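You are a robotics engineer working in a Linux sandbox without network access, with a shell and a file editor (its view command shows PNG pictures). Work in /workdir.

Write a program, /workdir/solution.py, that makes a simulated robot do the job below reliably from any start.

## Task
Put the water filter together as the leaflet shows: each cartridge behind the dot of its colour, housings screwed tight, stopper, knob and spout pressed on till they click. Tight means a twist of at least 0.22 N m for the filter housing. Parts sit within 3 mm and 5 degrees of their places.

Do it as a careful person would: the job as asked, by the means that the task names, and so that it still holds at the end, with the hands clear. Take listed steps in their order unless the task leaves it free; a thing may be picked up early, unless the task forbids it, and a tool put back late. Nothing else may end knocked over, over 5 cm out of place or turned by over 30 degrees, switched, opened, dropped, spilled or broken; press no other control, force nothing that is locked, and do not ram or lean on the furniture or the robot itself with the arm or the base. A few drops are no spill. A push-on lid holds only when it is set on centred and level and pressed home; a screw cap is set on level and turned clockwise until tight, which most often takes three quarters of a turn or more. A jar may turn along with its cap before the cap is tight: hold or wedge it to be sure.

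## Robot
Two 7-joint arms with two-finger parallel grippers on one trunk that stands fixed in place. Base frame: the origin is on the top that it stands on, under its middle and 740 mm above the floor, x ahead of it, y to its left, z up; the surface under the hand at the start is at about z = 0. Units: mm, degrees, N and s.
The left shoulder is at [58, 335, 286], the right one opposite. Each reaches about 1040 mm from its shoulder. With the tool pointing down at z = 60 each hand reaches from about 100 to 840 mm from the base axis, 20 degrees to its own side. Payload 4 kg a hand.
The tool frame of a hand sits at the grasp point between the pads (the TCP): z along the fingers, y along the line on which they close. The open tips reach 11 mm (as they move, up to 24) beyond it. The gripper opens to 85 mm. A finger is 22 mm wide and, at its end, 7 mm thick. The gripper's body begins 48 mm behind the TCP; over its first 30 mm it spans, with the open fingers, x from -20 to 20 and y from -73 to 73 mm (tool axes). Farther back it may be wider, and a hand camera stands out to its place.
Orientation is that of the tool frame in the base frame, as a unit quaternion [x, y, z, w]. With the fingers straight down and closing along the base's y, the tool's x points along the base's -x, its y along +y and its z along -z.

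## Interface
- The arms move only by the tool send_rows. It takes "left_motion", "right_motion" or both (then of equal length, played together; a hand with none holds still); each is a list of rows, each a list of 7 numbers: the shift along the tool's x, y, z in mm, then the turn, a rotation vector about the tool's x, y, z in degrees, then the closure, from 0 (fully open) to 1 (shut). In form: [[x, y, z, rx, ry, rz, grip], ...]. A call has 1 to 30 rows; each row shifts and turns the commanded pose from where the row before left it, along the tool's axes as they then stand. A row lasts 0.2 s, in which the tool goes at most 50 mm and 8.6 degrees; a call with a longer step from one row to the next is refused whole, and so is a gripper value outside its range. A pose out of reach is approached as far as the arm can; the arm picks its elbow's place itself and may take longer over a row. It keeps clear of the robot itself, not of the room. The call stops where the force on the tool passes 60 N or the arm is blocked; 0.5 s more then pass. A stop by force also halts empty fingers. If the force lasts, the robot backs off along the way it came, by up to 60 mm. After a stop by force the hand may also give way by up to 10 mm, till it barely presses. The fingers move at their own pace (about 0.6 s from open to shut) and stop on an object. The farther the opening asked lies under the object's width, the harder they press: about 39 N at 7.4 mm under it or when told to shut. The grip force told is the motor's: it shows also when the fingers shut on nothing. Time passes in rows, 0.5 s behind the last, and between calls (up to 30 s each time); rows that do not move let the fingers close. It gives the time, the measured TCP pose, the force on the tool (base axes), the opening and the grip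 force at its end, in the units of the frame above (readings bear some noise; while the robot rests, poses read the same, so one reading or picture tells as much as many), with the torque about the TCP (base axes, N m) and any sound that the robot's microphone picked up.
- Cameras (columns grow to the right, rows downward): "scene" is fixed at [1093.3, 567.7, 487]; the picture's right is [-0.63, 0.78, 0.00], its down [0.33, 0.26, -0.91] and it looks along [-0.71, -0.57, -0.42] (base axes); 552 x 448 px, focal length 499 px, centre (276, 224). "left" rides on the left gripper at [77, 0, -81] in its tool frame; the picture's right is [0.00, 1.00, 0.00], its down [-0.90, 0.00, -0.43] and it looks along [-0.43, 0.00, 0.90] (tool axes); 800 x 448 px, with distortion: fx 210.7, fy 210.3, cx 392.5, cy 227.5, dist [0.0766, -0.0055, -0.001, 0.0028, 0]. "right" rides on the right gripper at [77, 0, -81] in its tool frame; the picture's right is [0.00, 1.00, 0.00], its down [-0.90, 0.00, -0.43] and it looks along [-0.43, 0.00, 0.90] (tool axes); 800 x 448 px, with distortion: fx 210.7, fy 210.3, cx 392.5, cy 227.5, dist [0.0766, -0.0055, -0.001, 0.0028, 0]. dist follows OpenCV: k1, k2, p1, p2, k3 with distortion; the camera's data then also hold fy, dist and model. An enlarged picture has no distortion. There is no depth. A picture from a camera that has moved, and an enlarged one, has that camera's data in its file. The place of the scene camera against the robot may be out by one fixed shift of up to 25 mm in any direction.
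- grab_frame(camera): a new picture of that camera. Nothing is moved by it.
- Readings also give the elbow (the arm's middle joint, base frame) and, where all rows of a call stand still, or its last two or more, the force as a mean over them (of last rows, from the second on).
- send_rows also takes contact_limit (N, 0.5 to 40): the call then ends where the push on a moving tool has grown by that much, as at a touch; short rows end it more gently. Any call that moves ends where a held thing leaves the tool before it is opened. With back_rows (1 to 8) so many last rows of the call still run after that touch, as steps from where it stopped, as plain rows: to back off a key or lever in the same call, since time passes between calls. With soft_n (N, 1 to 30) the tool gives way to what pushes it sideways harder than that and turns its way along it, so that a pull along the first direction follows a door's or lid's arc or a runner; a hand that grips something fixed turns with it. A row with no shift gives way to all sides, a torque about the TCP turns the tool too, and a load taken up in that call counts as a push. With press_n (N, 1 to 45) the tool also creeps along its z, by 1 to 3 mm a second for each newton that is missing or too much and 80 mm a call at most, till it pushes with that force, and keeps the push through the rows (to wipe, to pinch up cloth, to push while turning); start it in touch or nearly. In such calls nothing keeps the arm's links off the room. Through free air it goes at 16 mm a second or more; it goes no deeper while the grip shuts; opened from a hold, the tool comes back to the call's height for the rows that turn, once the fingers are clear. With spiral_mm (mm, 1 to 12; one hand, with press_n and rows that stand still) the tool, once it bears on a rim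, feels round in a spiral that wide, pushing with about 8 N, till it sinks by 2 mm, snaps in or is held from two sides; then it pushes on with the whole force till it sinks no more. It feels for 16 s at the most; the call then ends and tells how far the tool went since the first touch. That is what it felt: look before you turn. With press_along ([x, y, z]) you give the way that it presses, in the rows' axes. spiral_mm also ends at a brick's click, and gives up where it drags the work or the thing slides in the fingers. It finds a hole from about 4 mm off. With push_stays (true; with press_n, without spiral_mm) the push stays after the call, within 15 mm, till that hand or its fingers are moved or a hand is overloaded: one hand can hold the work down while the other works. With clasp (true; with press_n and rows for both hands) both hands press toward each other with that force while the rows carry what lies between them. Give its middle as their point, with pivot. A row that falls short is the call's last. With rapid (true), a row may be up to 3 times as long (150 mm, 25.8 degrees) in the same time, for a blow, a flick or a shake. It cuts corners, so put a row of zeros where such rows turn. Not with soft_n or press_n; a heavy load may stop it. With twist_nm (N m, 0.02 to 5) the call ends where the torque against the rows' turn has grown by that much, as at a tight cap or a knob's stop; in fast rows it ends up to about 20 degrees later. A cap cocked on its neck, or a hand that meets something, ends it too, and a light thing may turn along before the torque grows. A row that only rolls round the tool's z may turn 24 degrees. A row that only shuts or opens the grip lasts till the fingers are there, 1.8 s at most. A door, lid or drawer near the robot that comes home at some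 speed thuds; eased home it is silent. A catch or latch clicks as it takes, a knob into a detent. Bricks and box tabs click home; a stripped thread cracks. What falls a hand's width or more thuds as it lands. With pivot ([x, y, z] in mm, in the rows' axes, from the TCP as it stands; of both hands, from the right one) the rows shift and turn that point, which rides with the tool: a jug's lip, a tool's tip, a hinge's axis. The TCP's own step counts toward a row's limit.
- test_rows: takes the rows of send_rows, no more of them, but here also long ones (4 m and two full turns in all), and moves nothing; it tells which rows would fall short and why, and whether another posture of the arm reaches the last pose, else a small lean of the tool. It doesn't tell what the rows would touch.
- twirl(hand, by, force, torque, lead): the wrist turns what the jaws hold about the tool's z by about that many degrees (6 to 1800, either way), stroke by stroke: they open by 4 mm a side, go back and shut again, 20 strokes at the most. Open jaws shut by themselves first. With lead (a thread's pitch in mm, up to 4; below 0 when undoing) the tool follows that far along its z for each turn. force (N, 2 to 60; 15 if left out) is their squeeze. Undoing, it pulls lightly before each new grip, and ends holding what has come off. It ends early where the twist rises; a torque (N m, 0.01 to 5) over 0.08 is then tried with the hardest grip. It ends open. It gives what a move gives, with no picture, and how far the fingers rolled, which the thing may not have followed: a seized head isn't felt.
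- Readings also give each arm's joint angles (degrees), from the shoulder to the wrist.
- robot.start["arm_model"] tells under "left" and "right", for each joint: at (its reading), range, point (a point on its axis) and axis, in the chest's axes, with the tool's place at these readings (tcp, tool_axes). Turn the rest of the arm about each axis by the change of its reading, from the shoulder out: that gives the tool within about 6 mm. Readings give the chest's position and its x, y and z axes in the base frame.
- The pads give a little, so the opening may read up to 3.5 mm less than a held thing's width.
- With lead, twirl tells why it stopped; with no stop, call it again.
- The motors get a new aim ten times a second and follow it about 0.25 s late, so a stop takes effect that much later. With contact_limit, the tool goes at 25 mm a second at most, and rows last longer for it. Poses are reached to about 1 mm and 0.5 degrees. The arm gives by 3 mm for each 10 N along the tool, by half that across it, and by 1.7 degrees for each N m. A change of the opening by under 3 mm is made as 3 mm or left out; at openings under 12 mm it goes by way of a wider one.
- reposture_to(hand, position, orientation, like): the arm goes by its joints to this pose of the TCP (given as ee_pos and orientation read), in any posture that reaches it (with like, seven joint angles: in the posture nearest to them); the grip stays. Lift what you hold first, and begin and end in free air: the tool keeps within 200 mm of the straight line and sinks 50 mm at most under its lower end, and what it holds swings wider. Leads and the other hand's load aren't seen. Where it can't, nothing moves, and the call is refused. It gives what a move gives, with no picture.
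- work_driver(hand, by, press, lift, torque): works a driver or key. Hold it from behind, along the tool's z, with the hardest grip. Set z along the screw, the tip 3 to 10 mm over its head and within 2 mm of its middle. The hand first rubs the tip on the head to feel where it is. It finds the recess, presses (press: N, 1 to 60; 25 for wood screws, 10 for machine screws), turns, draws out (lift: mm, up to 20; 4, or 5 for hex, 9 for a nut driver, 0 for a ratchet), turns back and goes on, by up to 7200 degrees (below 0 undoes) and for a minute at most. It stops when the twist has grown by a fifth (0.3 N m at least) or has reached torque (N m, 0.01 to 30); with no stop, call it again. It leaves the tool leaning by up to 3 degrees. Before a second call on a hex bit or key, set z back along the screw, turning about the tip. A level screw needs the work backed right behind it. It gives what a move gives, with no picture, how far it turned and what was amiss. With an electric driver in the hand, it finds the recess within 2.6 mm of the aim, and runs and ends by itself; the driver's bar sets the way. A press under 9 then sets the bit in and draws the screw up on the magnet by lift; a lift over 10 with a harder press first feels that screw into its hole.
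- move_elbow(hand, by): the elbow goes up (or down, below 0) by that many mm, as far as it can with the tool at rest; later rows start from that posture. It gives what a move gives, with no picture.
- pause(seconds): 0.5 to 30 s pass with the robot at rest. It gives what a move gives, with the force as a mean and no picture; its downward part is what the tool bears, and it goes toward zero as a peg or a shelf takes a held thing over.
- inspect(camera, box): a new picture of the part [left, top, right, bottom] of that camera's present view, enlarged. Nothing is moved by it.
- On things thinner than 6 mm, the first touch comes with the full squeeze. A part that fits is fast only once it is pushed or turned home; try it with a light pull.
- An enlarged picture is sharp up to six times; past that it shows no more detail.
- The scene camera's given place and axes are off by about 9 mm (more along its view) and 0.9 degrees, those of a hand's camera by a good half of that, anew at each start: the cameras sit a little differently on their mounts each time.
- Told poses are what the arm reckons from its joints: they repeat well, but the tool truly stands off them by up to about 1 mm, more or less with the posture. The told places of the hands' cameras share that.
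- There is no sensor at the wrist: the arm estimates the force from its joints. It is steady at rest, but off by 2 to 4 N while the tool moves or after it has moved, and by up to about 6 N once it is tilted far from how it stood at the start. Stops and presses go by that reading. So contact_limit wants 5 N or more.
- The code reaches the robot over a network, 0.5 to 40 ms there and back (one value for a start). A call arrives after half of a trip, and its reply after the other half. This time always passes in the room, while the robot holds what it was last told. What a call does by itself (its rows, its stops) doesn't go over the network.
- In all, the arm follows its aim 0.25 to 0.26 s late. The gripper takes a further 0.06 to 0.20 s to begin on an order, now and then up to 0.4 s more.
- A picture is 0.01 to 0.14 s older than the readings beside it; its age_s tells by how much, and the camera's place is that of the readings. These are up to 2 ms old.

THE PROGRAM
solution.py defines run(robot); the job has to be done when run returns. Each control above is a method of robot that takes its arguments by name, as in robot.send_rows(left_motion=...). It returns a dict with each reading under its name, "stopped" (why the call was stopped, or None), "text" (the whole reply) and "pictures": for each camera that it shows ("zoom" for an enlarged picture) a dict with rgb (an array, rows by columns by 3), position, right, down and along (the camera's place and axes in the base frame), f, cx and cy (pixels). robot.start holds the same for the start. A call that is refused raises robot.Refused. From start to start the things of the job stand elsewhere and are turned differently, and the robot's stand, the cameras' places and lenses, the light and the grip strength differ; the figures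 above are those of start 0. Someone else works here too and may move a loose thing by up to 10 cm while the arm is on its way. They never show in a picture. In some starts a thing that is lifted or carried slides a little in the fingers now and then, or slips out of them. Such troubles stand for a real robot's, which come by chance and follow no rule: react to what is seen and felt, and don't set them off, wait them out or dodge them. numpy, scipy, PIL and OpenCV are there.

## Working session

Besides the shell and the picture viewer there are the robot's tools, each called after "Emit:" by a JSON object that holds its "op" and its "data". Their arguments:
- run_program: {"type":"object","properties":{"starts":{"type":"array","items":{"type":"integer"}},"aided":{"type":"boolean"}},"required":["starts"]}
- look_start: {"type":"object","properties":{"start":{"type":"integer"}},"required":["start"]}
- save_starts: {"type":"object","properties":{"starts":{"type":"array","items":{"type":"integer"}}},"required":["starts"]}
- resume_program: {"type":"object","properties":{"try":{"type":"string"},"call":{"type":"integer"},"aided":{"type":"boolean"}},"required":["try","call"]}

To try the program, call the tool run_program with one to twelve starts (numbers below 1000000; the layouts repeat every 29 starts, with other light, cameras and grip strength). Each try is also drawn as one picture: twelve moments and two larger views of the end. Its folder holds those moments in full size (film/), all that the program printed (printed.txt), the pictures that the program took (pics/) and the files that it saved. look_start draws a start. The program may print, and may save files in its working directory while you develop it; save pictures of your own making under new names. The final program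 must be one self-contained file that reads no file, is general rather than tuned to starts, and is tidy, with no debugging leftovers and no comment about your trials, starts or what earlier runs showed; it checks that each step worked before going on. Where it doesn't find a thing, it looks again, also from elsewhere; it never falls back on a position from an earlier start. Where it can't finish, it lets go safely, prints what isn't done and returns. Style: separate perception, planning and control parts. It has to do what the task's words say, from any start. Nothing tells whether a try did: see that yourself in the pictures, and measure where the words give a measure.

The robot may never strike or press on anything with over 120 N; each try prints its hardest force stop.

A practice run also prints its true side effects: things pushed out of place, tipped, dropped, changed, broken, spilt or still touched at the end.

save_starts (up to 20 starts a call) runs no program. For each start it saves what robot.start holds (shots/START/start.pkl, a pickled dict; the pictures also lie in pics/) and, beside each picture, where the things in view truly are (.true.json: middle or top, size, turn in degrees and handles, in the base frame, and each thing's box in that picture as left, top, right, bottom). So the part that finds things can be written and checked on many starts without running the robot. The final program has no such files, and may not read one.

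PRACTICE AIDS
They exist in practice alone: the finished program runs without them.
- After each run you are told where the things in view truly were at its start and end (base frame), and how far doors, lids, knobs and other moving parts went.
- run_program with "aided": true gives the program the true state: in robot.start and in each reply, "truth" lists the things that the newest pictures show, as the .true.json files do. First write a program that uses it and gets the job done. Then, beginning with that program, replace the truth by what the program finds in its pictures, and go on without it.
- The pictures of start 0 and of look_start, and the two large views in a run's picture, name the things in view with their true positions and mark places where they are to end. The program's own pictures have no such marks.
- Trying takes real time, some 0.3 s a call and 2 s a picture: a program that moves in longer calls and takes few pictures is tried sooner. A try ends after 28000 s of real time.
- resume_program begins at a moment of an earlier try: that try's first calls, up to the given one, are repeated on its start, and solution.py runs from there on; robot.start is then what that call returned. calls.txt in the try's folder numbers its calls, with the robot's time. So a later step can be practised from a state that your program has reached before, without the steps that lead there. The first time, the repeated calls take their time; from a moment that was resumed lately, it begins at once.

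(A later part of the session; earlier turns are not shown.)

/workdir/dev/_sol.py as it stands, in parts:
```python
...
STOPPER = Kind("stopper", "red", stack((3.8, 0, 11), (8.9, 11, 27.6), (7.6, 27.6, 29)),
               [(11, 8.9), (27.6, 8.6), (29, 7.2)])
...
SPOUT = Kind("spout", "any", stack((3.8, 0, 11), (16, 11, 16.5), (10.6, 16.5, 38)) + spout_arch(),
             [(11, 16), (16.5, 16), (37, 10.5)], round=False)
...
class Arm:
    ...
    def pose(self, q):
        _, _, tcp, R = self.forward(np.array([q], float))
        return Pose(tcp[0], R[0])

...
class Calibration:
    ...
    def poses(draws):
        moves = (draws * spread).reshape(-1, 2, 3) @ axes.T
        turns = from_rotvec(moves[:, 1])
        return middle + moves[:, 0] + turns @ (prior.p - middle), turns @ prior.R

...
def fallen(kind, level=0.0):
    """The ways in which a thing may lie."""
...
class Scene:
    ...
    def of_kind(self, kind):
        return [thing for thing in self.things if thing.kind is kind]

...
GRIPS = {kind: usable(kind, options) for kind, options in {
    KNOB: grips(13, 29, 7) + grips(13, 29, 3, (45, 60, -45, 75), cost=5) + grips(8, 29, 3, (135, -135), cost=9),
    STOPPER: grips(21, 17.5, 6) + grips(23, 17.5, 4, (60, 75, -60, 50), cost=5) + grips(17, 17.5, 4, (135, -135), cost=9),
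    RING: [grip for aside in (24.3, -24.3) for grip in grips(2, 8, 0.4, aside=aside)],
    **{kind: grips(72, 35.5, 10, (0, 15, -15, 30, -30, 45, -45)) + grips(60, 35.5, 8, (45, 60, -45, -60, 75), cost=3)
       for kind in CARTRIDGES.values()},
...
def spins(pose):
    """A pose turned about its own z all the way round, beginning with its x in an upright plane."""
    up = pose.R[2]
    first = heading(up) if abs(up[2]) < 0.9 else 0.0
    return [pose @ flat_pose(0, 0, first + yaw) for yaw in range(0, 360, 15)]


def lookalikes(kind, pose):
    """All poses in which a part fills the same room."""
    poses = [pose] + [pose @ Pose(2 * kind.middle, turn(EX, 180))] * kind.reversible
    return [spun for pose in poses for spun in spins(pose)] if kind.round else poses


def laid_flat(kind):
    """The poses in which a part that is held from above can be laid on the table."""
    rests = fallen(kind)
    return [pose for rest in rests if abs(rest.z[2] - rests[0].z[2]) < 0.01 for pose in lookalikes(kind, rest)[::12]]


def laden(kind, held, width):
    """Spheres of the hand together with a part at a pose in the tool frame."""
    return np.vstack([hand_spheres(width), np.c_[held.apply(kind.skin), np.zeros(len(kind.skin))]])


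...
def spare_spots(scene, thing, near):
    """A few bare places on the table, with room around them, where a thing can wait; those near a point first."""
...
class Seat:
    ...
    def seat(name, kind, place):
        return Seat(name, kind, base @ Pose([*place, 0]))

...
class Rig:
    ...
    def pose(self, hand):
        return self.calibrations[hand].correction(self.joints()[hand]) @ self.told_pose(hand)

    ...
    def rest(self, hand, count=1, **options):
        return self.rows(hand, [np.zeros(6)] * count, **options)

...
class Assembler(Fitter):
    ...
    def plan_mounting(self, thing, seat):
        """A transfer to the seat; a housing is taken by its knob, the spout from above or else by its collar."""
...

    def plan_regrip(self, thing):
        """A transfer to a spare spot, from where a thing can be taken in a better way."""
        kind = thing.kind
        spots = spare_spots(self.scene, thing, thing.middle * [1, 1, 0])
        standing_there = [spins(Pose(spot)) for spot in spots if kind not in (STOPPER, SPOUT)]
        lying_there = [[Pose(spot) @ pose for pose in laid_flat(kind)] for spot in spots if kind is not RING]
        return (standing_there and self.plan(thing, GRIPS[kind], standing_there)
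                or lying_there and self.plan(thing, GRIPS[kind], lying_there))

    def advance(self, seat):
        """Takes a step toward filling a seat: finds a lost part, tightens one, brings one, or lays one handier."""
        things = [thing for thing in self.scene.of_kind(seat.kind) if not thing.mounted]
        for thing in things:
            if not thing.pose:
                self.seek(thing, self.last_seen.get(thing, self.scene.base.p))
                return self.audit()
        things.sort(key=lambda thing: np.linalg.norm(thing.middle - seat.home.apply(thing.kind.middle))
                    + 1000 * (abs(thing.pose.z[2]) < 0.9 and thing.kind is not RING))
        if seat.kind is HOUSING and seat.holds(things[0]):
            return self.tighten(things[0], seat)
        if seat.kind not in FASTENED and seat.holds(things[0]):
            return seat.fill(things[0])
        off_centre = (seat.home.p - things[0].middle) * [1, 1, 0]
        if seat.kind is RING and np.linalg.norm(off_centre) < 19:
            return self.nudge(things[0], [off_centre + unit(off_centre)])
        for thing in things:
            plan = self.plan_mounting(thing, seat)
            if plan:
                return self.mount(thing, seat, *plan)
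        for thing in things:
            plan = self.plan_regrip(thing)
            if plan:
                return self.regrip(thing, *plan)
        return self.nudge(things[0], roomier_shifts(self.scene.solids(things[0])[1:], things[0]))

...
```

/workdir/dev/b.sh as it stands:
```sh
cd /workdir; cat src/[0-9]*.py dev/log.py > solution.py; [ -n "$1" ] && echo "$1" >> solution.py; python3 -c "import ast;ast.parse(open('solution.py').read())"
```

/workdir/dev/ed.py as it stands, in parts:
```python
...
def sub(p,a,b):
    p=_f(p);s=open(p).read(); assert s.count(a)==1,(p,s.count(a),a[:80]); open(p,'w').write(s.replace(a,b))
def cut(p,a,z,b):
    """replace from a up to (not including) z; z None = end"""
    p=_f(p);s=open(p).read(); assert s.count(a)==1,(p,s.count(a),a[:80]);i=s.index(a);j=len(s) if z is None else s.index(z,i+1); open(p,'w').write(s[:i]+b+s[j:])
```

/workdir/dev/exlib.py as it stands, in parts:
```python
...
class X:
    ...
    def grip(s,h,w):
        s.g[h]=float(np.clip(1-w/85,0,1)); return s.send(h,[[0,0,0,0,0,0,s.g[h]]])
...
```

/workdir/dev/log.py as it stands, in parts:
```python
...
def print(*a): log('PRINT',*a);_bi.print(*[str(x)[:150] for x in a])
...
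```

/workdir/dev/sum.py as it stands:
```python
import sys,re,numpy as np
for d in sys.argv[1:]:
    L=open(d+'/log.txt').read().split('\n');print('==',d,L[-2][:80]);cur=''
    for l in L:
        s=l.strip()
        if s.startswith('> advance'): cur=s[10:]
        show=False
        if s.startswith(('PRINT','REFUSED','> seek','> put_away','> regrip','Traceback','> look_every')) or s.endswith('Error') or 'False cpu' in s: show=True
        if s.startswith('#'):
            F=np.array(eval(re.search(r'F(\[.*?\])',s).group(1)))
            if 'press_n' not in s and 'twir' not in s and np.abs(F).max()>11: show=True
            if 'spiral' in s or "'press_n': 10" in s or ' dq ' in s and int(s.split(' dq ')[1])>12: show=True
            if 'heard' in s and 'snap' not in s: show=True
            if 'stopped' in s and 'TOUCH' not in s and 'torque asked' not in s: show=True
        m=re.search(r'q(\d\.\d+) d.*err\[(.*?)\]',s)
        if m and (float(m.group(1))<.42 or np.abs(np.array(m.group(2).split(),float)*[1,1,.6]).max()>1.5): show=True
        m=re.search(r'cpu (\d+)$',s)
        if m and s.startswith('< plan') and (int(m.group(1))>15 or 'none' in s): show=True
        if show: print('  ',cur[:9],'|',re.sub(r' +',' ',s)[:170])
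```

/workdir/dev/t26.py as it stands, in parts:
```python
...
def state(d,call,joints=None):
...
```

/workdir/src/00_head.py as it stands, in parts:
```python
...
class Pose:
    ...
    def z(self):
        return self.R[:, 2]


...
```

```bash
cd /workdir && cat src/23_scene.py src/41_looking.py
```

```text
# ======================================================================
# Perception: the things on the table
# ======================================================================

# Areas are given by their low and high corner in the base's frame.
TABLE_AREA = np.array([[-600, -360], [600, 240]])
LEAFLET_AREA = np.array([[-100, 40], [200, 260]])
BASE_AREA = np.array([[-179, -59], [179, 59]])

SURE, LIKELY, POSSIBLE = 0.5, 0.33, 0.15    # how well a thing matches in wide pictures
GOOD, PRESENT = 0.48, 0.28                  # and in close ones


@dataclass(eq=False)
class Thing:
    """One thing of the kit; its pose is None while it is not known."""
    kind: Kind
    pose: Pose = None
    quality: float = 0.0
    mounted: bool = False
    examined: bool = False      # whether close pictures have ruled out other ways it might lie

    @property
    def solids(self):
        return [solid.placed(self.pose) for solid in self.kind.solids]

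    @property
    def middle(self):
        return self.pose.apply(self.kind.middle)

    def overlaps(self, solids):
        """Whether the thing's core lies in one of the solids."""
        core = filling(self.kind) if self.kind is RING else np.vstack([filling(self.kind), self.kind.middle])
        return (clearance(solids, self.pose.apply(core)[:, None], 0.0) < -1).mean() > 0.2


def resting(kind, R, level=0.0):
    """Pose of a thing turned by R that rests on a level, its middle over the origin."""
    return Pose([*-(R @ kind.middle)[:2], level - (kind.hull @ R[2]).min()], R)


def standing(kind, level=0.0):
    yaws = {LEAFLET: range(-18, 19, 3), BLOCK: range(0, 180, 6), BOARD: range(0, 180, 4), SPOUT: range(0, 360, 15)}
    return [resting(kind, turn(EZ, yaw), level) for yaw in yaws.get(kind, [0])]


def fallen(kind, level=0.0):
    """The ways in which a thing may lie."""
    if kind is RING:
        return []
    if kind is SPOUT:
        return [resting(kind, turn(EZ, yaw) @ turn(EY, 90 + slope) @ turn(EZ, side * roll), level)
                for yaw in range(0, 360, 12) for slope, roll in ((6, 90), (8, 116), (-6, 90)) for side in (1, -1)]
    slope = {HOUSING: 1.2, STOPPER: 0.0}.get(kind, 0.0)
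    rests = [resting(kind, turn(EZ, yaw) @ turn(EY, 90 + slope), level)
             for yaw in range(0, 180 if kind.reversible else 360, 15)]
    return rests + [resting(kind, turn(EX, 180), level)] * (not kind.reversible)


def leaning(kind, level):
    """The ways in which a thing may lean on another."""
    tilts = (20, 35, 50, 70) if kind is RING else (30, 55, 72) + (108, 125, 150) * (not kind.reversible)
    return [resting(kind, turn(EZ, yaw) @ turn(EY, tilt) @ turn(EZ, roll), level)
            for yaw in range(0, 360, 15) for tilt in tilts for roll in ((0,) if kind.round else (90, -90))]


def leans(pose):
    return 0.2 < abs(pose.z[2]) <= 0.998


def freedom(kind, pose, sideways):
    """Spread and axes for `fit` of a thing that rests on something, known to `sideways` mm."""
    if abs(pose.z[2]) > 0.998 or kind is LEAFLET:
        return [sideways, sideways, 0.7, 0.3, 0.3, 0 if kind.round else 1.5 * sideways], np.eye(3)
    level, spin = unit(np.cross(EZ, pose.z)), 0 if kind.round else 3
    spread = [1, 1, 1, 2.5, spin, 2.5] if leans(pose) else [1, 1, 0.6, 1, spin, 1.5]
    return sideways * np.array(spread), np.c_[level, pose.z, np.cross(level, pose.z)]


def meet(area, other):
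    return bool((other[0] < area[1]).all() and (area[0] < other[1]).all())


def best_views(views, point):
    """The few views that show a point largest and most from above."""
    return sorted(views, key=lambda view: view.pixel_size(point) / unit(view.pose.p - point)[2] ** 2
                  + 99 * (not view.sees(point[None])[0]))[:4]


def rate(kind, views, pose, solids):
    """The thing that fits wide views best near a pose."""
    views = best_views(views, pose.apply(kind.middle))
    pose, quality = fit(kind, views, pose, *freedom(kind, pose, 3.0), solids, coarse=4.0)
    return Thing(kind, pose, quality * colour_share(kind, views, pose))


def identify(rivals, views, solids):
    """The thing that fits close views best near any of some rival matches; it is taken to lean only if that shows."""
    kind, first = rivals[0].kind, rivals[0]
    poses = [rival.pose for rival in rivals[:4]]
    poses += [first.pose.turned(turn(EX, 4), first.middle)] * bool(abs(first.pose.z[2]) > 0.998)
    fits = [Thing(kind, *fit_closely(kind, views, pose, *freedom(kind, pose, 3.0), solids)) for pose in poses]
    scores = [0 if match.overlaps(solids) else match.quality - 0.04 * leans(pose) for match, pose in zip(fits, poses)]
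    return replace(fits[np.argmax(scores)], quality=max(scores))


def distinct(things, solids):
    """The things, best first, without those that take up the room of a solid or of a better one."""
    kept = []
    for thing in sorted(things, key=lambda thing: -thing.quality):
        if not thing.overlaps(solids + [solid for other in kept for solid in other.solids]):
            kept.append(thing)
    return kept


class Scene:
    """What is known of the table: the base's pose, the things about it and the pictures they were found in."""

    def __init__(self, base):
        self.base, self.things, self.views = base, [Thing(kind) for kind in KIT], []

    def of_kind(self, kind):
        return [thing for thing in self.things if thing.kind is kind]

    def solids(self, without=None):
        return room_solids(self.base) + self.thing_solids(without)

    def thing_solids(self, without=None):
        return [solid for thing in self.things if thing.pose and thing is not without for solid in thing.solids]

    def around(self, point, reach):
        return self.base.local(point)[:2] + np.array([[-reach], [reach]])

    def haunts(self, kind, area):
        """Where and how a kind of thing may rest in an area, likeliest first, as (area, rests)."""
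        if kind not in LEVELS:
            yield LEAFLET_AREA if kind is LEAFLET else area, standing(kind)
            return
        holder, level = HOLDERS.get(kind, (None, 0.0))
        for thing in self.of_kind(holder):
            if thing.pose and meet(area, self.around(thing.middle, 119)):
                yield self.around(thing.middle, 119), standing(kind, level)
        yield area, standing(kind)
        yield area, fallen(kind)
        if meet(area, BASE_AREA):
            yield BASE_AREA, standing(kind, LEVELS[kind][1]) + standing(kind, DECK) + fallen(kind, DECK)
        for thing in self.of_kind(BOARD) + self.of_kind(BLOCK):
            if thing.pose and meet(area, self.around(thing.middle, 119)):
                top = thing.kind.hull[:, 2].max()
                yield self.around(thing.middle, 119), standing(kind, top) + fallen(kind, top)

    def matches(self, kind, views, area, rests, count):
        """The best few matches of a kind of thing in an area, where no known thing is."""
        solids, known = self.solids(), [thing.middle for thing in self.of_kind(kind) if thing.pose]
        found = [Thing(kind, pose) for _, pose in (search(kind, views, self.base, area, rests, 40) if rests else [])]
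        found = [match for match in found if not match.overlaps(solids)
                 and all(np.linalg.norm((match.middle - middle) * [1, 1, 0.5]) > 18 for middle in known)]
        return [rate(kind, views, match.pose, solids) for match in found[:count]]

    def find(self, kind, views, area, least=LIKELY):
        """Searches an area for the missing things of a kind; tells whether all are found."""
        missing, solids, found = [thing for thing in self.of_kind(kind) if not thing.pose], self.solids(), []
        for haunt in self.haunts(kind, area):
            if sum(match.quality > SURE for match in found) >= len(missing):
                break
            found = distinct(found + self.matches(kind, views, *haunt, 3 + 2 * len(missing)), solids)
        for thing, match in zip(missing, found):
            if match.quality > least:
                thing.pose, thing.quality = match.pose, match.quality
        return all(thing.pose for thing in missing)

    def guesses(self, kind, views, area):
        """The places in an area where a lost part may be, likeliest first, each as a list of rival matches."""
        haunts, solids, places = [*self.haunts(kind, area), (area, leaning(kind, 3))], self.solids(), []
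        haunts += [(BASE_AREA, leaning(kind, DECK))] * meet(area, BASE_AREA)
        found = [match for haunt in haunts for match in self.matches(kind, views, *haunt, 4)]
        for match in sorted(found, key=lambda match: -match.quality):
            if match.quality > POSSIBLE and not match.overlaps(solids):
                rivals = next((place for place in places if np.linalg.norm(place[0].middle - match.middle) < 45), None)
                if rivals:
                    rivals.append(match)
                else:
                    places.append([match])
        return places

    def survey(self, views):
        """Searches the table for whatever is missing; the spout, which is slow to match, first by its block."""
        self.views = views
        for kind in dict.fromkeys(KIT):
            block = self.of_kind(BLOCK)[0]
            if not (kind is SPOUT and block.pose and self.find(kind, views, self.around(block.middle, 119))):
                self.find(kind, views, TABLE_AREA)
        for view in views:
            view.maps.clear()

    def in_sight(self, view, thing):
        """Whether a view would show most of a thing, large enough to tell it."""
        points = thing.pose.apply(outline(thing.kind, thing.pose, view.pose.p, 60)[0])
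        shown = view.sees(points) & unhidden(points, view.pose.p, self.thing_solids(thing))
        return shown.mean() > 0.75 and view.pixel_size(thing.middle) < 1.9

    def review(self, views, without=None):
        """Follows loose things that the views show to have moved; tells whether any has."""
        moved = False
        for thing in self.things:
            if thing is without or thing.mounted or not thing.pose or thing.kind is LEAFLET:
                continue
            showing = [view for view in views if self.in_sight(view, thing)]
            if showing and rate(thing.kind, showing, thing.pose, self.solids(thing)).quality < 0.4 * LIKELY:
                before, thing.pose = thing.pose, None
                self.find(thing.kind, views, self.around(before.p, 119), SURE)
                thing.pose = thing.pose or before
                moved |= thing.pose.gap(before)[0] > 5
        return moved

    def is_bare(self, point, radius):
        """Whether the survey saw the table about a point, and the blue hose does not run there."""
        patch = point + np.vstack([circle(radius * share, 24) for share in (0.3, 0.65, 1.0)])
        blue = [sample(view.colour("blue"), view.project(patch)).mean() for view in self.views if view.sees(patch).all()]
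        return bool(blue) and min(blue) < 0.03


# ======================================================================
# Control: moving about and looking
# ======================================================================

class Scout:
    """Moves one arm at a time through free air, the other parked, and keeps the scene up to date."""

    def __init__(self, robot):
        self.rig, self.scene, self.hand, self.unseen = Rig(robot), None, None, []

    @property
    def tool(self):
        return self.rig.pose(self.hand)

    def planner(self, hand=None, without=None):
        """A planner for a hand, with the other one where it will be while this one works."""
        hand, joints, solids = hand or self.hand, self.rig.joints(), self.scene.solids(without) + self.unseen
        if hand != self.hand:
            joints[self.hand] = Planner(self.rig.arms, joints, self.hand, solids).parking()
        return Planner(self.rig.arms, joints, hand, solids)

    def travel(self, posture, spheres=None, without=None):
        spheres = hand_spheres(self.rig.width(self.hand)) if spheres is None else spheres
        for _ in range(4):
            route = self.planner(without=without).route(posture, spheres)
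            if route is None:
                break
            for waypoint in route:
                stopped = self.rig.swing(self.hand, waypoint)
                if stopped:
                    raise Trouble(stopped)
                if waypoint is not route[-1] and np.abs(self.rig.joints()[self.hand] - waypoint).max() > 8:
                    break
            else:
                return
        raise Trouble(f"no clear way for the {self.hand} arm")

    def park(self):
        self.travel(self.planner().parking())

    def use(self, hand):
        if hand != self.hand:
            self.park()
            self.hand = hand

    def viewpoints(self, hand, point, distance, used_yaws=(), apart=120, pitches=(0, 20, -15)):
        """Tool poses from which a hand's camera looks at a point, turned well away from some yaws."""
        focus = self.rig.mounts[hand].apply(EZ * distance)
        turns = [tool_down(yaw, pitch) for yaw in range(0, 360, 20) for pitch in pitches
                 if all(abs((yaw - used + 180) % 360 - 180) >= apart for used in used_yaws)]
        tools = [Pose(point - R @ focus, R) for R in turns]
        return [tool for tool in tools if tool.p[2] > 170]

    def go_look(self, tools):
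        """Takes the hand, opened, to the easiest of some poses; tells whether it got there."""
        found = tools and self.planner().best_view(tools)
        if not found:
            return False
        try:
            self.travel(found[0], hand_spheres(FULL_OPENING))
        except Trouble as trouble:
            print("Could not look from there:", trouble)
            return False
        self.rig.set_opening(self.hand, FULL_OPENING)
        return True

    def vantages(self, point, distance, count):
        """Takes a camera to look at a point from `count` sides, the other hand's where need be; yields the hand."""
        yaws = []
        for hand in (self.hand, other_hand(self.hand)):
            while len(yaws) < count:
                tools = self.viewpoints(hand, point, distance, yaws) or self.viewpoints(hand, point, distance + 50, yaws)
                if not tools or not self.planner(hand).best_view(tools):
                    break
                self.use(hand)
                if not self.go_look(tools):
                    break
                yaws.append(heading(-self.tool.R[:, 0]))
                yield hand

    def look_at(self, point, distance, count):
        return [self.rig.wide_view(hand) for hand in self.vantages(point, distance, count)]

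    def find_base(self):
        """Finds the base roughly, lifting the hands for a wider view if need be."""
        base = find_base(list(self.rig.lenses.values()))
        for _ in range(2):
            if base is None:
                for hand in HANDS:
                    self.rig.line(hand, self.rig.pose(hand).shifted([-30, 0, 70]), contact_limit=15)
                base = find_base([self.rig.wide_view(hand) for hand in HANDS])
        if base is None:
            raise Trouble("the filter's base is nowhere to be seen")
        return base

    def look_about(self):
        """Takes close shots of the base's marks from all sides and wide shots of the table; returns both lists."""
        base, rig, hand, close, wide, yaws = self.scene.base, self.rig, self.hand, [], [], []
        marks = np.array([[*mark, DECK] for mark, _ in MARKS])
        rims = base.apply(marks[:, None] + circle(15, 4))

        def shows_marks(tool):
            return replace(rig.lenses[hand], pose=rig.camera(hand, tool)).sees(rims).all(1).sum() >= 4

        for x, distance, pitch in (0, 390, 0), (0, 390, 0), (-60, 280, 20), (60, 300, -15), (30, 270, 0), (-30, 320, 25):
            for apart in (120, 55, 25, 0):
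                tools = self.viewpoints(hand, base.apply([x, -40, DECK]), distance, yaws, apart, [pitch])
                if self.go_look([tool for tool in tools if shows_marks(tool)]):
                    yaws.append(heading(-self.tool.R[:, 0]))
                    close.append(rig.close_shot(hand, base.apply(marks), 65))
                    wide += [rig.wide_shot(hand)] if distance > 350 else []
                    break
        for x in (-300, 300):
            if self.go_look(self.viewpoints(hand, base.apply([x, -60, 0]), 400)):
                wide.append(rig.wide_shot(hand))
        return close, wide

    def calibrate(self):
        """Measures the base's pose and the errors of arms and cameras; returns wide views of the table."""
        rig, scene, close, wide = self.rig, self.scene, [], []
        for hand in HANDS:
            self.use(hand)
            for shots, more in zip((close, wide), self.look_about()):
                shots += more
        for search in (True, True, False):
            scene.base, rig.calibrations, seen = adjust(close, scene.base, rig.calibrations, search)
        if min(seen.values()) < 10:
            raise Trouble("the base's marks are not to be made out")
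        for hand, calibration in rig.calibrations.items():
            calibration.gains = white_balance([calibration.view(shot) for shot in wide if shot.hand == hand], scene.base)
        return [rig.calibrations[shot.hand].view(shot) for shot in wide]

    def get_to_know(self):
        """Finds the base and all things; returns the colours of the dots."""
        scene = self.scene = Scene(self.find_base())
        self.unseen = [Solid(scene.base @ Pose([50, 250, 135]), (320, 170, 135)), Solid(Pose(EZ * 70), (2000, 2000, 70))]
        self.hand = "right"
        views = self.calibrate()
        scene.survey(views)
        if not all(thing.pose for thing in scene.things):
            scene.survey(views + self.look_everywhere())
        self.unseen = [] if scene.of_kind(LEAFLET)[0].pose else self.unseen[:1]
        return read_dots(views, scene.base)

    def look_everywhere(self):
        return [view for x, y in ((-330, 0), (-200, -200), (0, 0), (120, -200), (330, -30))
                for view in self.look_at(self.scene.base.apply([x, y, 0]), 350, 1)]

    def sightings(self, kind, near):
        """Yields what close looks make of each place where a lost part may be, first about a point, then anywhere."""
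        scene, views = self.scene, []
        for area in (scene.around(near, 179), TABLE_AREA):
            views += self.look_everywhere() if area is TABLE_AREA else self.look_at(near * [1, 1, 0], 340, 2)
            scene.review(views)
            for rivals in scene.guesses(kind, views, area)[:3] if views else []:
                points = np.vstack([rival.pose.apply(kind.hull) for rival in rivals[:4]])
                close = [self.rig.close_view(hand, points) for hand in self.vantages(rivals[0].middle, 290, 2)]
                if close:
                    yield identify(rivals, close, scene.solids())

    def seek(self, thing, near):
        """Finds a part that is not where it was."""
        best = Thing(thing.kind, quality=PRESENT + 0.05)
        for sighting in self.sightings(thing.kind, near):
            best = max(best, sighting, key=lambda match: match.quality)
            if best.quality > GOOD:
                break
        if not best.pose:
            raise Trouble(f"a {thing.kind.name} is nowhere to be seen")
        thing.pose, thing.examined = best.pose, True

    def study(self, thing, views=()):
        """Refits a resting thing in a new close picture, along with earlier ones; returns it, or None if it's gone."""
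        kind, hiders = thing.kind, self.scene.solids(thing)
        view = self.rig.close_view(self.hand, thing.pose.apply(kind.hull))
        pose, quality = fit_closely(kind, [view], thing.pose, *freedom(kind, thing.pose, 2.5), hiders)
        if quality < (PRESENT if views or thing.examined else GOOD):
            return None
        if views and np.linalg.norm(pose.apply(kind.middle) - thing.middle) < 4:
            pose, _ = fit_closely(kind, [*views, view], pose, *freedom(kind, pose, 2.0), hiders)
        thing.pose = pose
        return view

    def sits_home(self, thing, seat, least):
        """Whether a new picture shows a thing at its final place on a seat."""
        kind = thing.kind
        view = self.rig.close_view(self.hand, seat.home.apply(kind.hull))
        pose, quality = fit_closely(kind, [view], seat.home, [0.6, 0.6, 3, 1, 1, 0 if kind.round else 3], np.eye(3),
                                    self.scene.solids(thing))
        distance, angle = seat.home.gap(pose)
        return quality > least and distance < 3.5 and angle < 4.5
```

```bash
cd /workdir && python3 dev/sum.py runs/029_start{88,91,116,118,122,123} | cut -c1-190 | head -80
```

```text
== runs/029_start88 END cpu 85
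   ring behi | fit028 ring v1 q0.74 d[-0. 0.6 0.4] r[ 0.1 -0.2 0. ] err[1.7 0.9 0.5] tilt 0/0
   spout | fit070 spout v1 q0.68 d[ 0.6 -0.3 -0.1] r[-0. 0. 0.8] err[ 2. -0.6 -0.3] tilt 0/0 yaw 172/173.0
   spout | fit071 spout v1 q0.74 d[ 0.2 -0.1 -0. ] r[0.1 0.1 0.6] err[ 2.1 -0.9 -0.3] tilt 0/0 yaw 173/173.0
   spout | fit072 spout v2 q0.71 d[-0.1 -0. -0.1] r[-0. 0. 0.1] err[ 2.1 -0.9 -0.3] tilt 0/0 yaw 173/173.0
   spout | > put_away
   spout | PRINT The filter is put together.
== runs/029_start91 END cpu 122
   white car | fit034 white cartridge v1 q0.71 d[-0.1 -0.6 -0.4] r[ 0.1 -0. 0. ] err[-0.1 1.6 0.5] tilt 0/0
   white car | fit035 white cartridge v1 q0.70 d[-0.1 -0.6 -0.4] r[ 0.1 -0. 0. ] err[-0.1 1.6 0.5] tilt 0/0
   orange ca | fit046 orange cartridge v1 q0.96 d[ 0.6 -0.5 -1.1] r[ 0. 0. -0.] err[-0. 1.8 0.8] tilt 0/1
   orange ca | fit047 orange cartridge v1 q0.96 d[ 0.6 -0.5 -1.1] r[0. 0. 0.] err[-0. 1.8 0.8] tilt 0/1
   orange ca | fit048 orange cartridge v1 q0.89 d[0.3 0.8 0.5] r[-0. -0.1 0. ] err[1. 2. 0.6] tilt 0/0
   orange ca | fit049 black cartridge v1 q0.74 d[0.5 1. 0.3] r[-0. -0.2 -0. ] err[1.1 1.6 0.4] tilt 0/0
   orange ca | fit050 orange cartridge v1 q0.88 d[0.2 0.8 0.6] r[-0. 0. -0.] err[0.9 2. 0.7] tilt 0/0
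   housing b | < plan none cpu 0
   housing b | < plan none cpu 0
   housing b | < plan none cpu 0
   housing b | > regrip housing left
   housing b | fit054 housing v1 q0.45 d[-0.6 0.3 0.6] r[-0. 0. -0.] err[-0.7 1.9 0.8] tilt 0/2
   housing b | fit055 housing v1 q0.45 d[-0.6 0.3 0.6] r[-0. 0. 0.] err[-0.7 1.9 0.8] tilt 0/2
   housing b | < plan none cpu 0
   housing b | < plan none cpu 0
   housing b | > regrip housing left
   housing b | fit063 housing v1 q0.78 d[-0.1 -0.8 0.3] r[-0.6 0. -0.3] err[1.3 1.9 0.3] tilt 91/91
   housing b | fit064 housing v2 q0.78 d[-0. 0.4 0.1] r[1. 0. 0.5] err[0.9 1.8 0. ] tilt 92/91
   housing b | #422 728s send r [614.6, -49.6, 183.5] F[-0.9, -4.9, 8.7] w31.8 {'press_n': 10, 'soft_n': 3}
   housing b | < plan none cpu 0
   housing b | < plan left cost 21 gripcost 10 z[-0.87, 0.0, -0.5] open 68.6 in[-37.3 -12.1 58. ] lift[ 0. 0. 40.] q[ 87. 63. -53. 79. 60. 97. 41.] to [129.8 163.9 0.1] cpu 19
   housing b | > regrip housing left
   housing b | fit073 housing v1 q0.68 d[-0.8 -1.2 -0.3] r[0.4 0. 0.1] err[2.1 1.1 0.9] tilt 91/91
   housing b | fit074 housing v1 q0.52 d[ 0. 0.3 -0.5] r[-0.3 0. -0.1] err[1.9 1.2 1.4] tilt 91/91
   housing b | fit077 housing v1 q0.41 d[-0.1 0.1 3. ] r[-0. -0. -0.] err[-0. -0.6 1.7] tilt 0/1
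   spout | fit085 spout v1 q0.77 d[ 0. 0. -0.3] r[ 0.3 -0. 0.1] err[ 1.6 0.2 -0.7] tilt 0/0 yaw 162/162.0
   spout | fit086 spout v2 q0.76 d[-0. -0. -0.1] r[-0. 0.1 -0.4] err[ 1.6 0.2 -0.8] tilt 0/0 yaw 162/162.0
   spout | > put_away
   spout | PRINT The filter is put together.
== runs/029_start116 END cpu 96
   housing b | < plan none cpu 0
   housing b | > regrip housing left
   spout | fit081 spout v1 q0.56 d[ 0. -0.8 0.8] r[-0. -0. 0.] err[1.8 0.9 0.4] tilt 0/0 yaw -180/-180.0
   spout | fit082 spout v1 q0.54 d[ 0. -0.7 4.3] r[ 0. -0. -0.] err[1.8 0.8 3.9] tilt 0/0 yaw -180/-180.0
   spout | > put_away
   spout | PRINT The filter is put together.
== runs/029_start118 END cpu 104
   housing b | fit055 housing v1 q0.48 d[-0. 0.1 -1.4] r[ 0. -0. -0.] err[ 0. -0.1 -2.8] tilt 0/1
   housing b | fit056 housing v1 q0.48 d[-0. 0.1 -1.5] r[ 0. -0. 0.] err[-0. -0.1 -2.9] tilt 0/1
   housing b | < plan none cpu 0
   housing b | > regrip housing left
   housing b | fit067 housing v1 q0.09 d[-0.3 0.3 -0.2] r[ 0.2 0. -5.7] err[-56. 8.4 -0.2] tilt 92/91
   housing b | PRINT housing behind the orange dot: the housing is not where it was
   housing b | > put_away
   housing b | > seek housing
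   housing b | fit070 housing v2 q0.22 d[-1.7 -1.9 -0.6] r[1.2 0. 3.7] err[ 7.9 1.7 15. ] tilt 108/91
   housing b | fit071 housing v2 q0.23 d[3.8 3.3 0.7] r[-2.2 0. 6.6] err[-0.9 -3.6 10.7] tilt 107/91
   housing b | < plan none cpu 0
   housing b | > regrip housing left
   housing b | REFUSED reposture_to it found no way there; nothing moved
   spout | fit085 spout v1 q0.80 d[ 0.1 0.2 -0.2] r[ 0. 0. -0.5] err[ 1.6 1.2 -0.4] tilt 0/0 yaw -142/-142.0
   spout | > put_away
   spout | PRINT The filter is put together.
== runs/029_start122 END cpu 93
   housing b | fit055 housing v1 q0.39 d[ 0.1 -0.1 2.9] r[0. 0. 0.] err[ 1.4 -0.3 1.7] tilt 0/1
   housing b | fit056 housing v1 q0.39 d[ 0.1 -0.2 3. ] r[0. 0. 0.] err[ 1.5 -0.3 1.7] tilt 0/1
   housing b | #329 501s send l [611.6, -47.2, 177.4] F[-0.5, 1.2, 9.0] w32.3 {'press_n': 10, 'soft_n': 3}
   housing b | < plan none cpu 0
   housing b | > regrip housing left
   housing b | REFUSED reposture_to it found no way there; nothing moved
   spout | > put_away
   spout | PRINT The filter is put together.
== runs/029_start123 END cpu 85
   knob | fit001 knob v1 q0.70 d[ 1.2 0.5 -0.1] r[-0. 0.1 0. ] err[ 2. -0.8 -0.5] tilt 0/0
   knob | fit002 knob v1 q0.75 d[-0.1 0.4 0.8] r[-0. -0. 0.] err[ 2. -0.4 0.3] tilt 0/0
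   knob | fit003 knob v2 q0.70 d[-0.2 -0.1 0.1] r[-0. 0. -0.] err[ 1.8 -0.5 0.4] tilt 0/0
   stopper | fit007 stopper v1 q0.75 d[ 1.2 1.1 -0.3] r[-0. 0. 0.] err[ 1.9 -0.1 0.2] tilt 0/0
   stopper | fit009 stopper v2 q0.67 d[ 0.9 0.3 -1. ] r[-0. 0. 0.] err[ 2.2 -0.1 -0.9] tilt 0/0
   stopper | fit010 stopper v1 q0.57 d[-0. 0.2 1. ] r[-0. -0. -0.] err[ 2.2 -0.8 0.3] tilt 0/0
   stopper | fit011 stopper v1 q0.57 d[-0. 0.4 1. ] r[ 0. -0. 0.] err[ 2.2 -0.6 0.3] tilt 0/0
   ring behi | fit013 ring v1 q0.77 d[0.7 0.5 0. ] r[-0. -0. -0.] err[ 1.6 -0.6 0.1] tilt 0/0
   ring behi | fit015 ring v2 q0.75 d[ 0.1 -0. -0.1] r[-0. -0. -0.] err[ 1.6 -0.4 -0. ] tilt 0/0
```

```bash
cd /workdir && cat dev/ed.py && python3 - <<'E'
import sys;sys.path.insert(0,'dev')
from ed import *
cut('32','def laid_flat','def laden','''def laid_flat(kind, spots):
    """A random few ways to lay a part that is held from above on spots of the table, each as a list of poses."""
    rests = fallen(kind)
    ways = [lookalikes(kind, Pose(spot) @ rest)[::12] for spot in spots for rest in rests
            if abs(rest.z[2] - rests[0].z[2]) < 0.01]
    return [ways[i] for i in CHANCE.permutation(len(ways))[:32]]


''')
cut('50','    def plan_regrip','    def advance','''    def plan_regrip(self, thing, seat):
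        """A transfer to a spare spot, if possible to a pose from which the thing can then be brought to its seat."""
        def handy(pose):
            present, thing.pose = thing.pose, pose
            onward = self.plan_mounting(thing, seat)
            thing.pose = present
            return onward

        kind, spots = thing.kind, spare_spots(self.scene, thing, thing.middle * [1, 1, 0])
        standing_there = [spins(Pose(spot)) for spot in spots if kind not in (STOPPER, SPOUT)]
        for choosy, goals in product((True, False), (standing_there, laid_flat(kind, spots))):
            goals = [targets for targets in goals if not choosy or handy(targets[0])]
            plan = goals and self.plan(thing, GRIPS[kind], goals)
            if plan:
                return plan
        return None

''')
sub('50','plan = self.plan_regrip(thing)','plan = self.plan_regrip(thing, seat)')
E
grep -n "default_rng" src/*.py; sed -n 1,40p src/00_head.py
```

```text
import glob
def _f(p): return glob.glob(f'/workdir/src/{p}*.py')[0] if not '/' in p else p
def sub(p,a,b):
    p=_f(p);s=open(p).read(); assert s.count(a)==1,(p,s.count(a),a[:80]); open(p,'w').write(s.replace(a,b))
def cut(p,a,z,b):
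    """replace from a up to (not including) z; z None = end"""
    p=_f(p);s=open(p).read(); assert s.count(a)==1,(p,s.count(a),a[:80]);i=s.index(a);j=len(s) if z is None else s.index(z,i+1); open(p,'w').write(s[:i]+b+s[j:])
src/22_fit.py:107:    chance, middle = np.random.default_rng(0), prior.apply(kind.middle)
src/31_world.py:103:            chance, nodes, blocked, passed = np.random.default_rng(0), ends, set(), set()
"""Assembles the water filter: knob and stopper, rings, cartridges, housings, spout.

The file has four parts: geometry helpers, perception, planning and control;
the job at the end strings them together. Units are mm, degrees and N.
"""
import heapq
import math
from collections import Counter
from dataclasses import dataclass, field, replace
from functools import cached_property
from itertools import permutations, product

import cv2
import numpy as np
from scipy.ndimage import gaussian_filter1d, maximum_filter
from scipy.optimize import least_squares
from scipy.sparse.csgraph import dijkstra
from scipy.spatial.transform import Rotation

# ======================================================================
# Geometry helpers
# ======================================================================

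EX, EY, EZ = np.eye(3)
HANDS = ("left", "right")


def other_hand(hand):
    return HANDS[1 - HANDS.index(hand)]


def unit(v):
    v = np.asarray(v, float)
    return v / np.maximum(np.linalg.norm(v, axis=-1, keepdims=True), 1e-9)


def turn(axis, degrees):
    """Rotation matrix about an axis."""
    return Rotation.from_rotvec(unit(axis) * degrees, degrees=True).as_matrix()
```

```bash
cd /workdir && python3 - <<'E'
import sys;sys.path.insert(0,'dev')
from ed import *
sub('32','def laid_flat(kind, spots):','def laid_flat(kind, spots, seed):')
sub('32','CHANCE.permutation','np.random.default_rng(seed).permutation')
sub('50','laid_flat(kind, spots))','laid_flat(kind, spots, seat.attempts))')
E
cat > dev/t27.py <<'E'
import sys;sys.path.insert(0,'dev')
from t26 import *
import time
for call in (392,445):
    A=state('029_start103',call);S=A.scene;t=S.of_kind(SPOUT)[0];seat=A.steps[-1][0]
    for k in range(2):
        seat.attempts=k;t0=time.time();h,p,T=A.plan_regrip(t,seat);print(h,p.grip.width,T[0].p.round(),T[0].R.round(1).tolist(),round(time.time()-t0))
        old,t.pose=t.pose,T[0];r=A.plan_mounting(t,seat);print('  onward',r and (r[0],r[1].grip.pose.z.round(2),len(r[2])));t.pose=old
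E
head -12 dev/mock.py; python3 dev/t27.py; sed -n 973,1062p runs/029_start103/log.txt | cut -c1-190 | grep -v "send"
```

```text
"""kinematic stand-in: python3 dev/mock.py <trouble level> <seed...>   (layout = seed % 29)"""
import os;os.environ['OMP_NUM_THREADS']=os.environ['OPENBLAS_NUM_THREADS']='1'
import sys,time,traceback;sys.path.insert(0,'/workdir/dev')
from lib import *
import sol,layouts
cv2.setNumThreads(1)
VERB=os.environ.get('V')
class Refused(Exception): pass
def base_of(L,st):
    f=f'dev/o/base{L}.pkl'
    if not os.path.exists(f):
        r=type('R',(),dict(start=st))();b=find_base(list(Rig(r).lenses.values()));pickle.dump((b.p,b.R),open(f,'wb'))
right 13.3 [267. 201.  18.] [[0.6, -0.1, -0.8], [-0.8, -0.1, -0.6], [-0.0, 1.0, -0.1]] 83
  onward ('left', array([-0.22, -0.84, -0.5 ]), 24)
left 13.3 [188. 126.  18.] [[1.0, 0.0, 0.1], [0.1, -0.1, -1.0], [-0.0, 1.0, -0.1]] 55
  onward ('left', array([-0.  , -0.77, -0.64]), 24)
right 21 [267. 201.  18.] [[0.6, -0.1, -0.8], [-0.8, -0.1, -0.6], [-0.0, 1.0, -0.1]] 109
  onward ('right', array([ 0.22, -0.84, -0.5 ]), 24)
right 21 [  8. 245.  18.] [[1.0, 0.0, 0.1], [0.1, -0.1, -1.0], [-0.0, 1.0, -0.1]] 64
  onward ('right', array([-0.22, -0.84, -0.5 ]), 24)
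STATE 641
> advance spout
 > plan spout
 < plan none cpu 0
 > plan spout
 < plan none cpu 1
 > plan spout
 < plan right cost 15 gripcost 11 z[-0.0, -0.97, -0.26] open 37 in[-2.6 24.9 65.4] lift[ 0.  0. 40.] q[75. 57. -1. 57.  8. 86. 19.] to [178.6 159.   17.7] cpu 1
 > regrip spout right
  > take spout
    #643 1077s repo r [234.9, 179.3, 99.2] F[2.0, 0.3, 1.9] w37.5    [75, 57, -1, 57, 8, 86, 19] 
   fit120 spout v1 q0.61 d[-0.4  0.9  1.7] r[ 1.6 -1.7  0.2] err[-0.  -2.8 -2.2] tilt 98/96 yaw -174/-175.0
   fit121 spout v1 q0.74 d[-0.4  0.  -0.7] r[-0.1  2.9  0.2] err[ 0.4 -2.6 -1. ] tilt 98/96 yaw -175/-175.0
   fit122 spout v2 q0.64 d[0.1 0.  0.1] r[-0.2 -1.1  0.1] err[ 0.3 -2.6 -1.2] tilt 97/96 yaw -175/-175.0
  > lift
PRINT spout: the spout slipped out of the fingers
> put_away
 > back_off
STATE 656
> advance spout
 > seek spout
    #657 1095s repo r [224.4, 225.2, 225.2] F[1.4, -0.9, -0.1] w0.0    [70, 41, -7, 63, 5, 77, 24] 
    #660 1103s repo r [289.7, 113.1, 224.6] F[0.7, -0.2, 0.3] w84.9    [62, 30, 0, 82, 0, 68, -102] 
   guesses spout [[(0.62, [218.0, 175.0, 11.0], 96), (0.49, [223.0, 178.0, 24.0], 108), (0.32, [200.0, 175.0, 12.0], 96)], [(0.49, [86.0, 40.0, 56.0], 148), (0.43, [96.0, 31.0, 56.0], 149)],
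   truth [([218.0, 176.0, 11.0], 96)]
    #663 1135s repo r [265.8, 135.4, 192.3] F[0.7, -0.2, 1.0] w84.9    [66, 33, 1, 84, 0, 64, -106] 
    #666 1144s repo r [204.3, 206.9, 192.0] F[1.8, -1.8, 1.7] w84.9    [75, 39, 0, 72, 0, 69, 45] 
   fit123 spout v2 q0.58 d[-0.3 -0.1 -0.2] r[ 1.6  0.1 -0.1] err[-0.1 -1.2  0.2] tilt 97/96 yaw -174/-174.0
   fit124 spout v2 q0.33 d[2.2 0.5 1.6] r[1.8 5.2 3.1] err[ 3.5  2.6 12. ] tilt 110/96 yaw -169/-174.0
   fit125 spout v2 q0.18 d[-0.5  0.3  0.5] r[ 1.   1.  -0.8] err[-17.2  -1.1  -0.4] tilt 97/96 yaw -5/-174.0
   IDENT spout q0.58 [217.9 174.8  11.2] err[-0.1 -1.2  0.2] tilt 97/96 yaw -174/-174.0
 < seek  cpu 44
 > audit
< advance  cpu 44
STATE 668
> advance spout
 > plan spout
 < plan none cpu 0
 > plan spout
 < plan none cpu 1
 > plan spout
 < plan right cost 22 gripcost 17 z[-0.0, -0.97, -0.26] open 30 in[-3.3 26.5 64.7] lift[ 0.  0. 40.] q[81. 59. 13. 55. -1. 88. 24.] to [178.6 159.   17.7] cpu 1
 > regrip spout right
  > take spout
    #670 1152s repo r [233.1, 180.9, 99.2] F[0.7, -0.4, 2.1] w29.9    [81, 59, 13, 55, -1, 88, 24] 
   fit126 spout v1 q0.61 d[ 0.2 -1.7  2.7] r[ 0.2 -1.4 -0.3] err[-0.1 -3.3 -2.5] tilt 98/96 yaw -173/-174.0
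   fit127 spout v1 q0.72 d[-0.4  0.1 -1.3] r[-0.4  2.2  0.2] err[ 0.4 -2.9 -0.8] tilt 97/96 yaw -174/-174.0
   fit128 spout v2 q0.60 d[0.1 0.  0.2] r[-0.2 -0.7  0.2] err[ 0.3 -2.9 -1.1] tilt 97/96 yaw -174/-174.0
  > lift
  < lift True cpu 0
  > carry
    #683 1166s repo r [236.9, 154.9, 73.9] F[1.8, 0.4, 1.8] w22.1    [79, 56, 10, 65, 0, 79, 24] 
  > lower
   fit129 spout v1 q0.58 d[-0.   0.1 -0.2] r[-0.  0.  0.] err[ 0.6 -2.4 -1.8] tilt 96/95 yaw -174/-174.0
   fit130 spout v1 q0.58 d[-0.   0.  -0.2] r[0. 0. 0.] err[ 0.6 -2.4 -1.8] tilt 96/95 yaw -174/-174.0
  > let_go
< advance  cpu 4
```

```bash
cd /workdir && python3 - <<'E'
import sys;sys.path.insert(0,'dev')
from ed import *
cut('32','def laid_flat','def laden','''def laid_flat(thing, spots, seed):
    """A random few ways to lay a part on spots of the table without turning it over, each as a list of poses."""
    kind, rests = thing.kind, fallen(thing.kind)
    ways = [lookalikes(kind, Pose(spot) @ rest)[::12] for spot in spots for rest in rests
            if abs(rest.z[2] - rests[0].z[2]) < 0.01 and (kind.round or rest.R[2] @ thing.pose.R[2] > -0.5)]
    return [ways[i] for i in np.random.default_rng(seed).permutation(len(ways))[:20]]


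''')
cut('50','    def plan_regrip','    def advance','''    def plan_regrip(self, thing, seat):
        """A transfer to a spare spot, if possible to a pose from which the thing can then be brought to its seat."""
        def handy(targets):
            present, thing.pose = thing.pose, targets[0]
            onward = self.plan_mounting(thing, seat)
            thing.pose = present
            return onward

        spots = spare_spots(self.scene, thing, thing.middle * [1, 1, 0])
        upright = [spins(Pose(spot)) for spot in spots if thing.kind not in (STOPPER, SPOUT)]
        flat = laid_flat(thing, spots, seat.attempts)
        choices = chain([list(filter(handy, upright))], ([way] for way in filter(handy, flat)), [upright, flat])
        return next(filter(None, (self.plan(thing, GRIPS[thing.kind], goals) for goals in choices if goals)), None)

''')
sub('00','import permutations, product','import chain, permutations, product')
E
python3 dev/t27.py; sh dev/b.sh "run=go_on('029_start103',392)"
```

```text
right 13.3 [208. 302.  18.] [[1.0, 0.0, 0.3], [0.3, -0.1, -0.9], [-0.0, 1.0, -0.1]] 38
  onward ('left', array([-0.  , -0.77, -0.64]), 24)
left 13.3 [229. 217.  18.] [[1.0, -0.0, -0.1], [-0.1, -0.1, -1.0], [-0.0, 1.0, -0.1]] 3
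  onward ('left', array([-0.  , -0.77, -0.64]), 24)
right 21 [118. 212.  18.] [[1.0, 0.0, 0.3], [0.3, -0.1, -0.9], [-0.0, 1.0, -0.1]] 2
  onward ('right', array([-0.22, -0.84, -0.5 ]), 24)
right 21 [180. 208.  18.] [[-0.9, 0.1, 0.5], [0.5, 0.1, 0.9], [-0.0, 1.0, -0.1]] 2
  onward ('left', array([-0.  , -0.77, -0.64]), 24)
```

Emit:
{"op": "resume_program", "data": {"try": "029_start103", "call": 392, "aided": true}}

```text
start 103: the program ran to its end; ended at 988 s after 91 calls; force stops 0; side effects: none; picture: runs/030_start103/film.png
truly, at the start (base frame, mm): sealing ring middle [715.0, 132.0, 19.0], turned 177.0 degrees; white cartridge middle [686.0, 44.0, 44.0], turned 154.0 degrees; sealing ring middle [637.0, 136.0, 19.0], turned 177.0 degrees; black cartridge middle [655.0, -124.0, 44.0], turned 155.0 degrees; sealing ring middle [559.0, 141.0, 19.0], turned 177.0 degrees; orange cartridge middle [755.0, 30.0, 44.0], turned -148.0 degrees; filter housing middle [339.0, 104.0, 62.0], turned -164.0 degrees; filter housing middle [228.0, -59.0, 62.0], turned 174.0 degrees; filter housing middle [123.0, -69.0, 62.0], turned -174.0 degrees; filter spout middle [334.0, 201.0, 11.0], turned -174.0 degrees; drain stopper middle [462.0, 222.0, 25.0], turned -164.0 degrees; tap knob middle [428.0, 121.0, 11.0], turned 175.0 degrees; filter leaflet middle [368.0, -247.0, 133.0], turned 170.0 degrees; small block middle [428.0, 212.0, 11.0], turned -165.0 degrees; ribbed board middle [637.0, 136.0, 9.0], turned 177.0 degrees
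truly, at the end (base frame, mm): sealing ring middle [385.0, -50.0, 32.0], turned 165.0 degrees; white cartridge middle [565.0, -50.0, 88.0], turned 139.0 degrees; sealing ring middle [476.0, -50.0, 32.0], turned 167.0 degrees; black cartridge middle [475.0, -50.0, 88.0], turned 125.0 degrees; sealing ring middle [565.0, -50.0, 32.0], turned 162.0 degrees; orange cartridge middle [386.0, -50.0, 88.0], turned 136.0 degrees; filter housing middle [565.0, -50.0, 96.0], turned -151.0 degrees; filter housing middle [475.0, -50.0, 96.0], turned -158.0 degrees; filter housing middle [385.0, -50.0, 96.0], turned -129.0 degrees; filter spout middle [298.0, -63.0, 81.0], turned 178.0 degrees; drain stopper middle [520.0, 8.0, 34.0], turned -164.0 degrees; tap knob middle [315.0, 1.0, 41.0], turned 174.0 degrees
spout: the spout slipped out of the fingers
open: []
```

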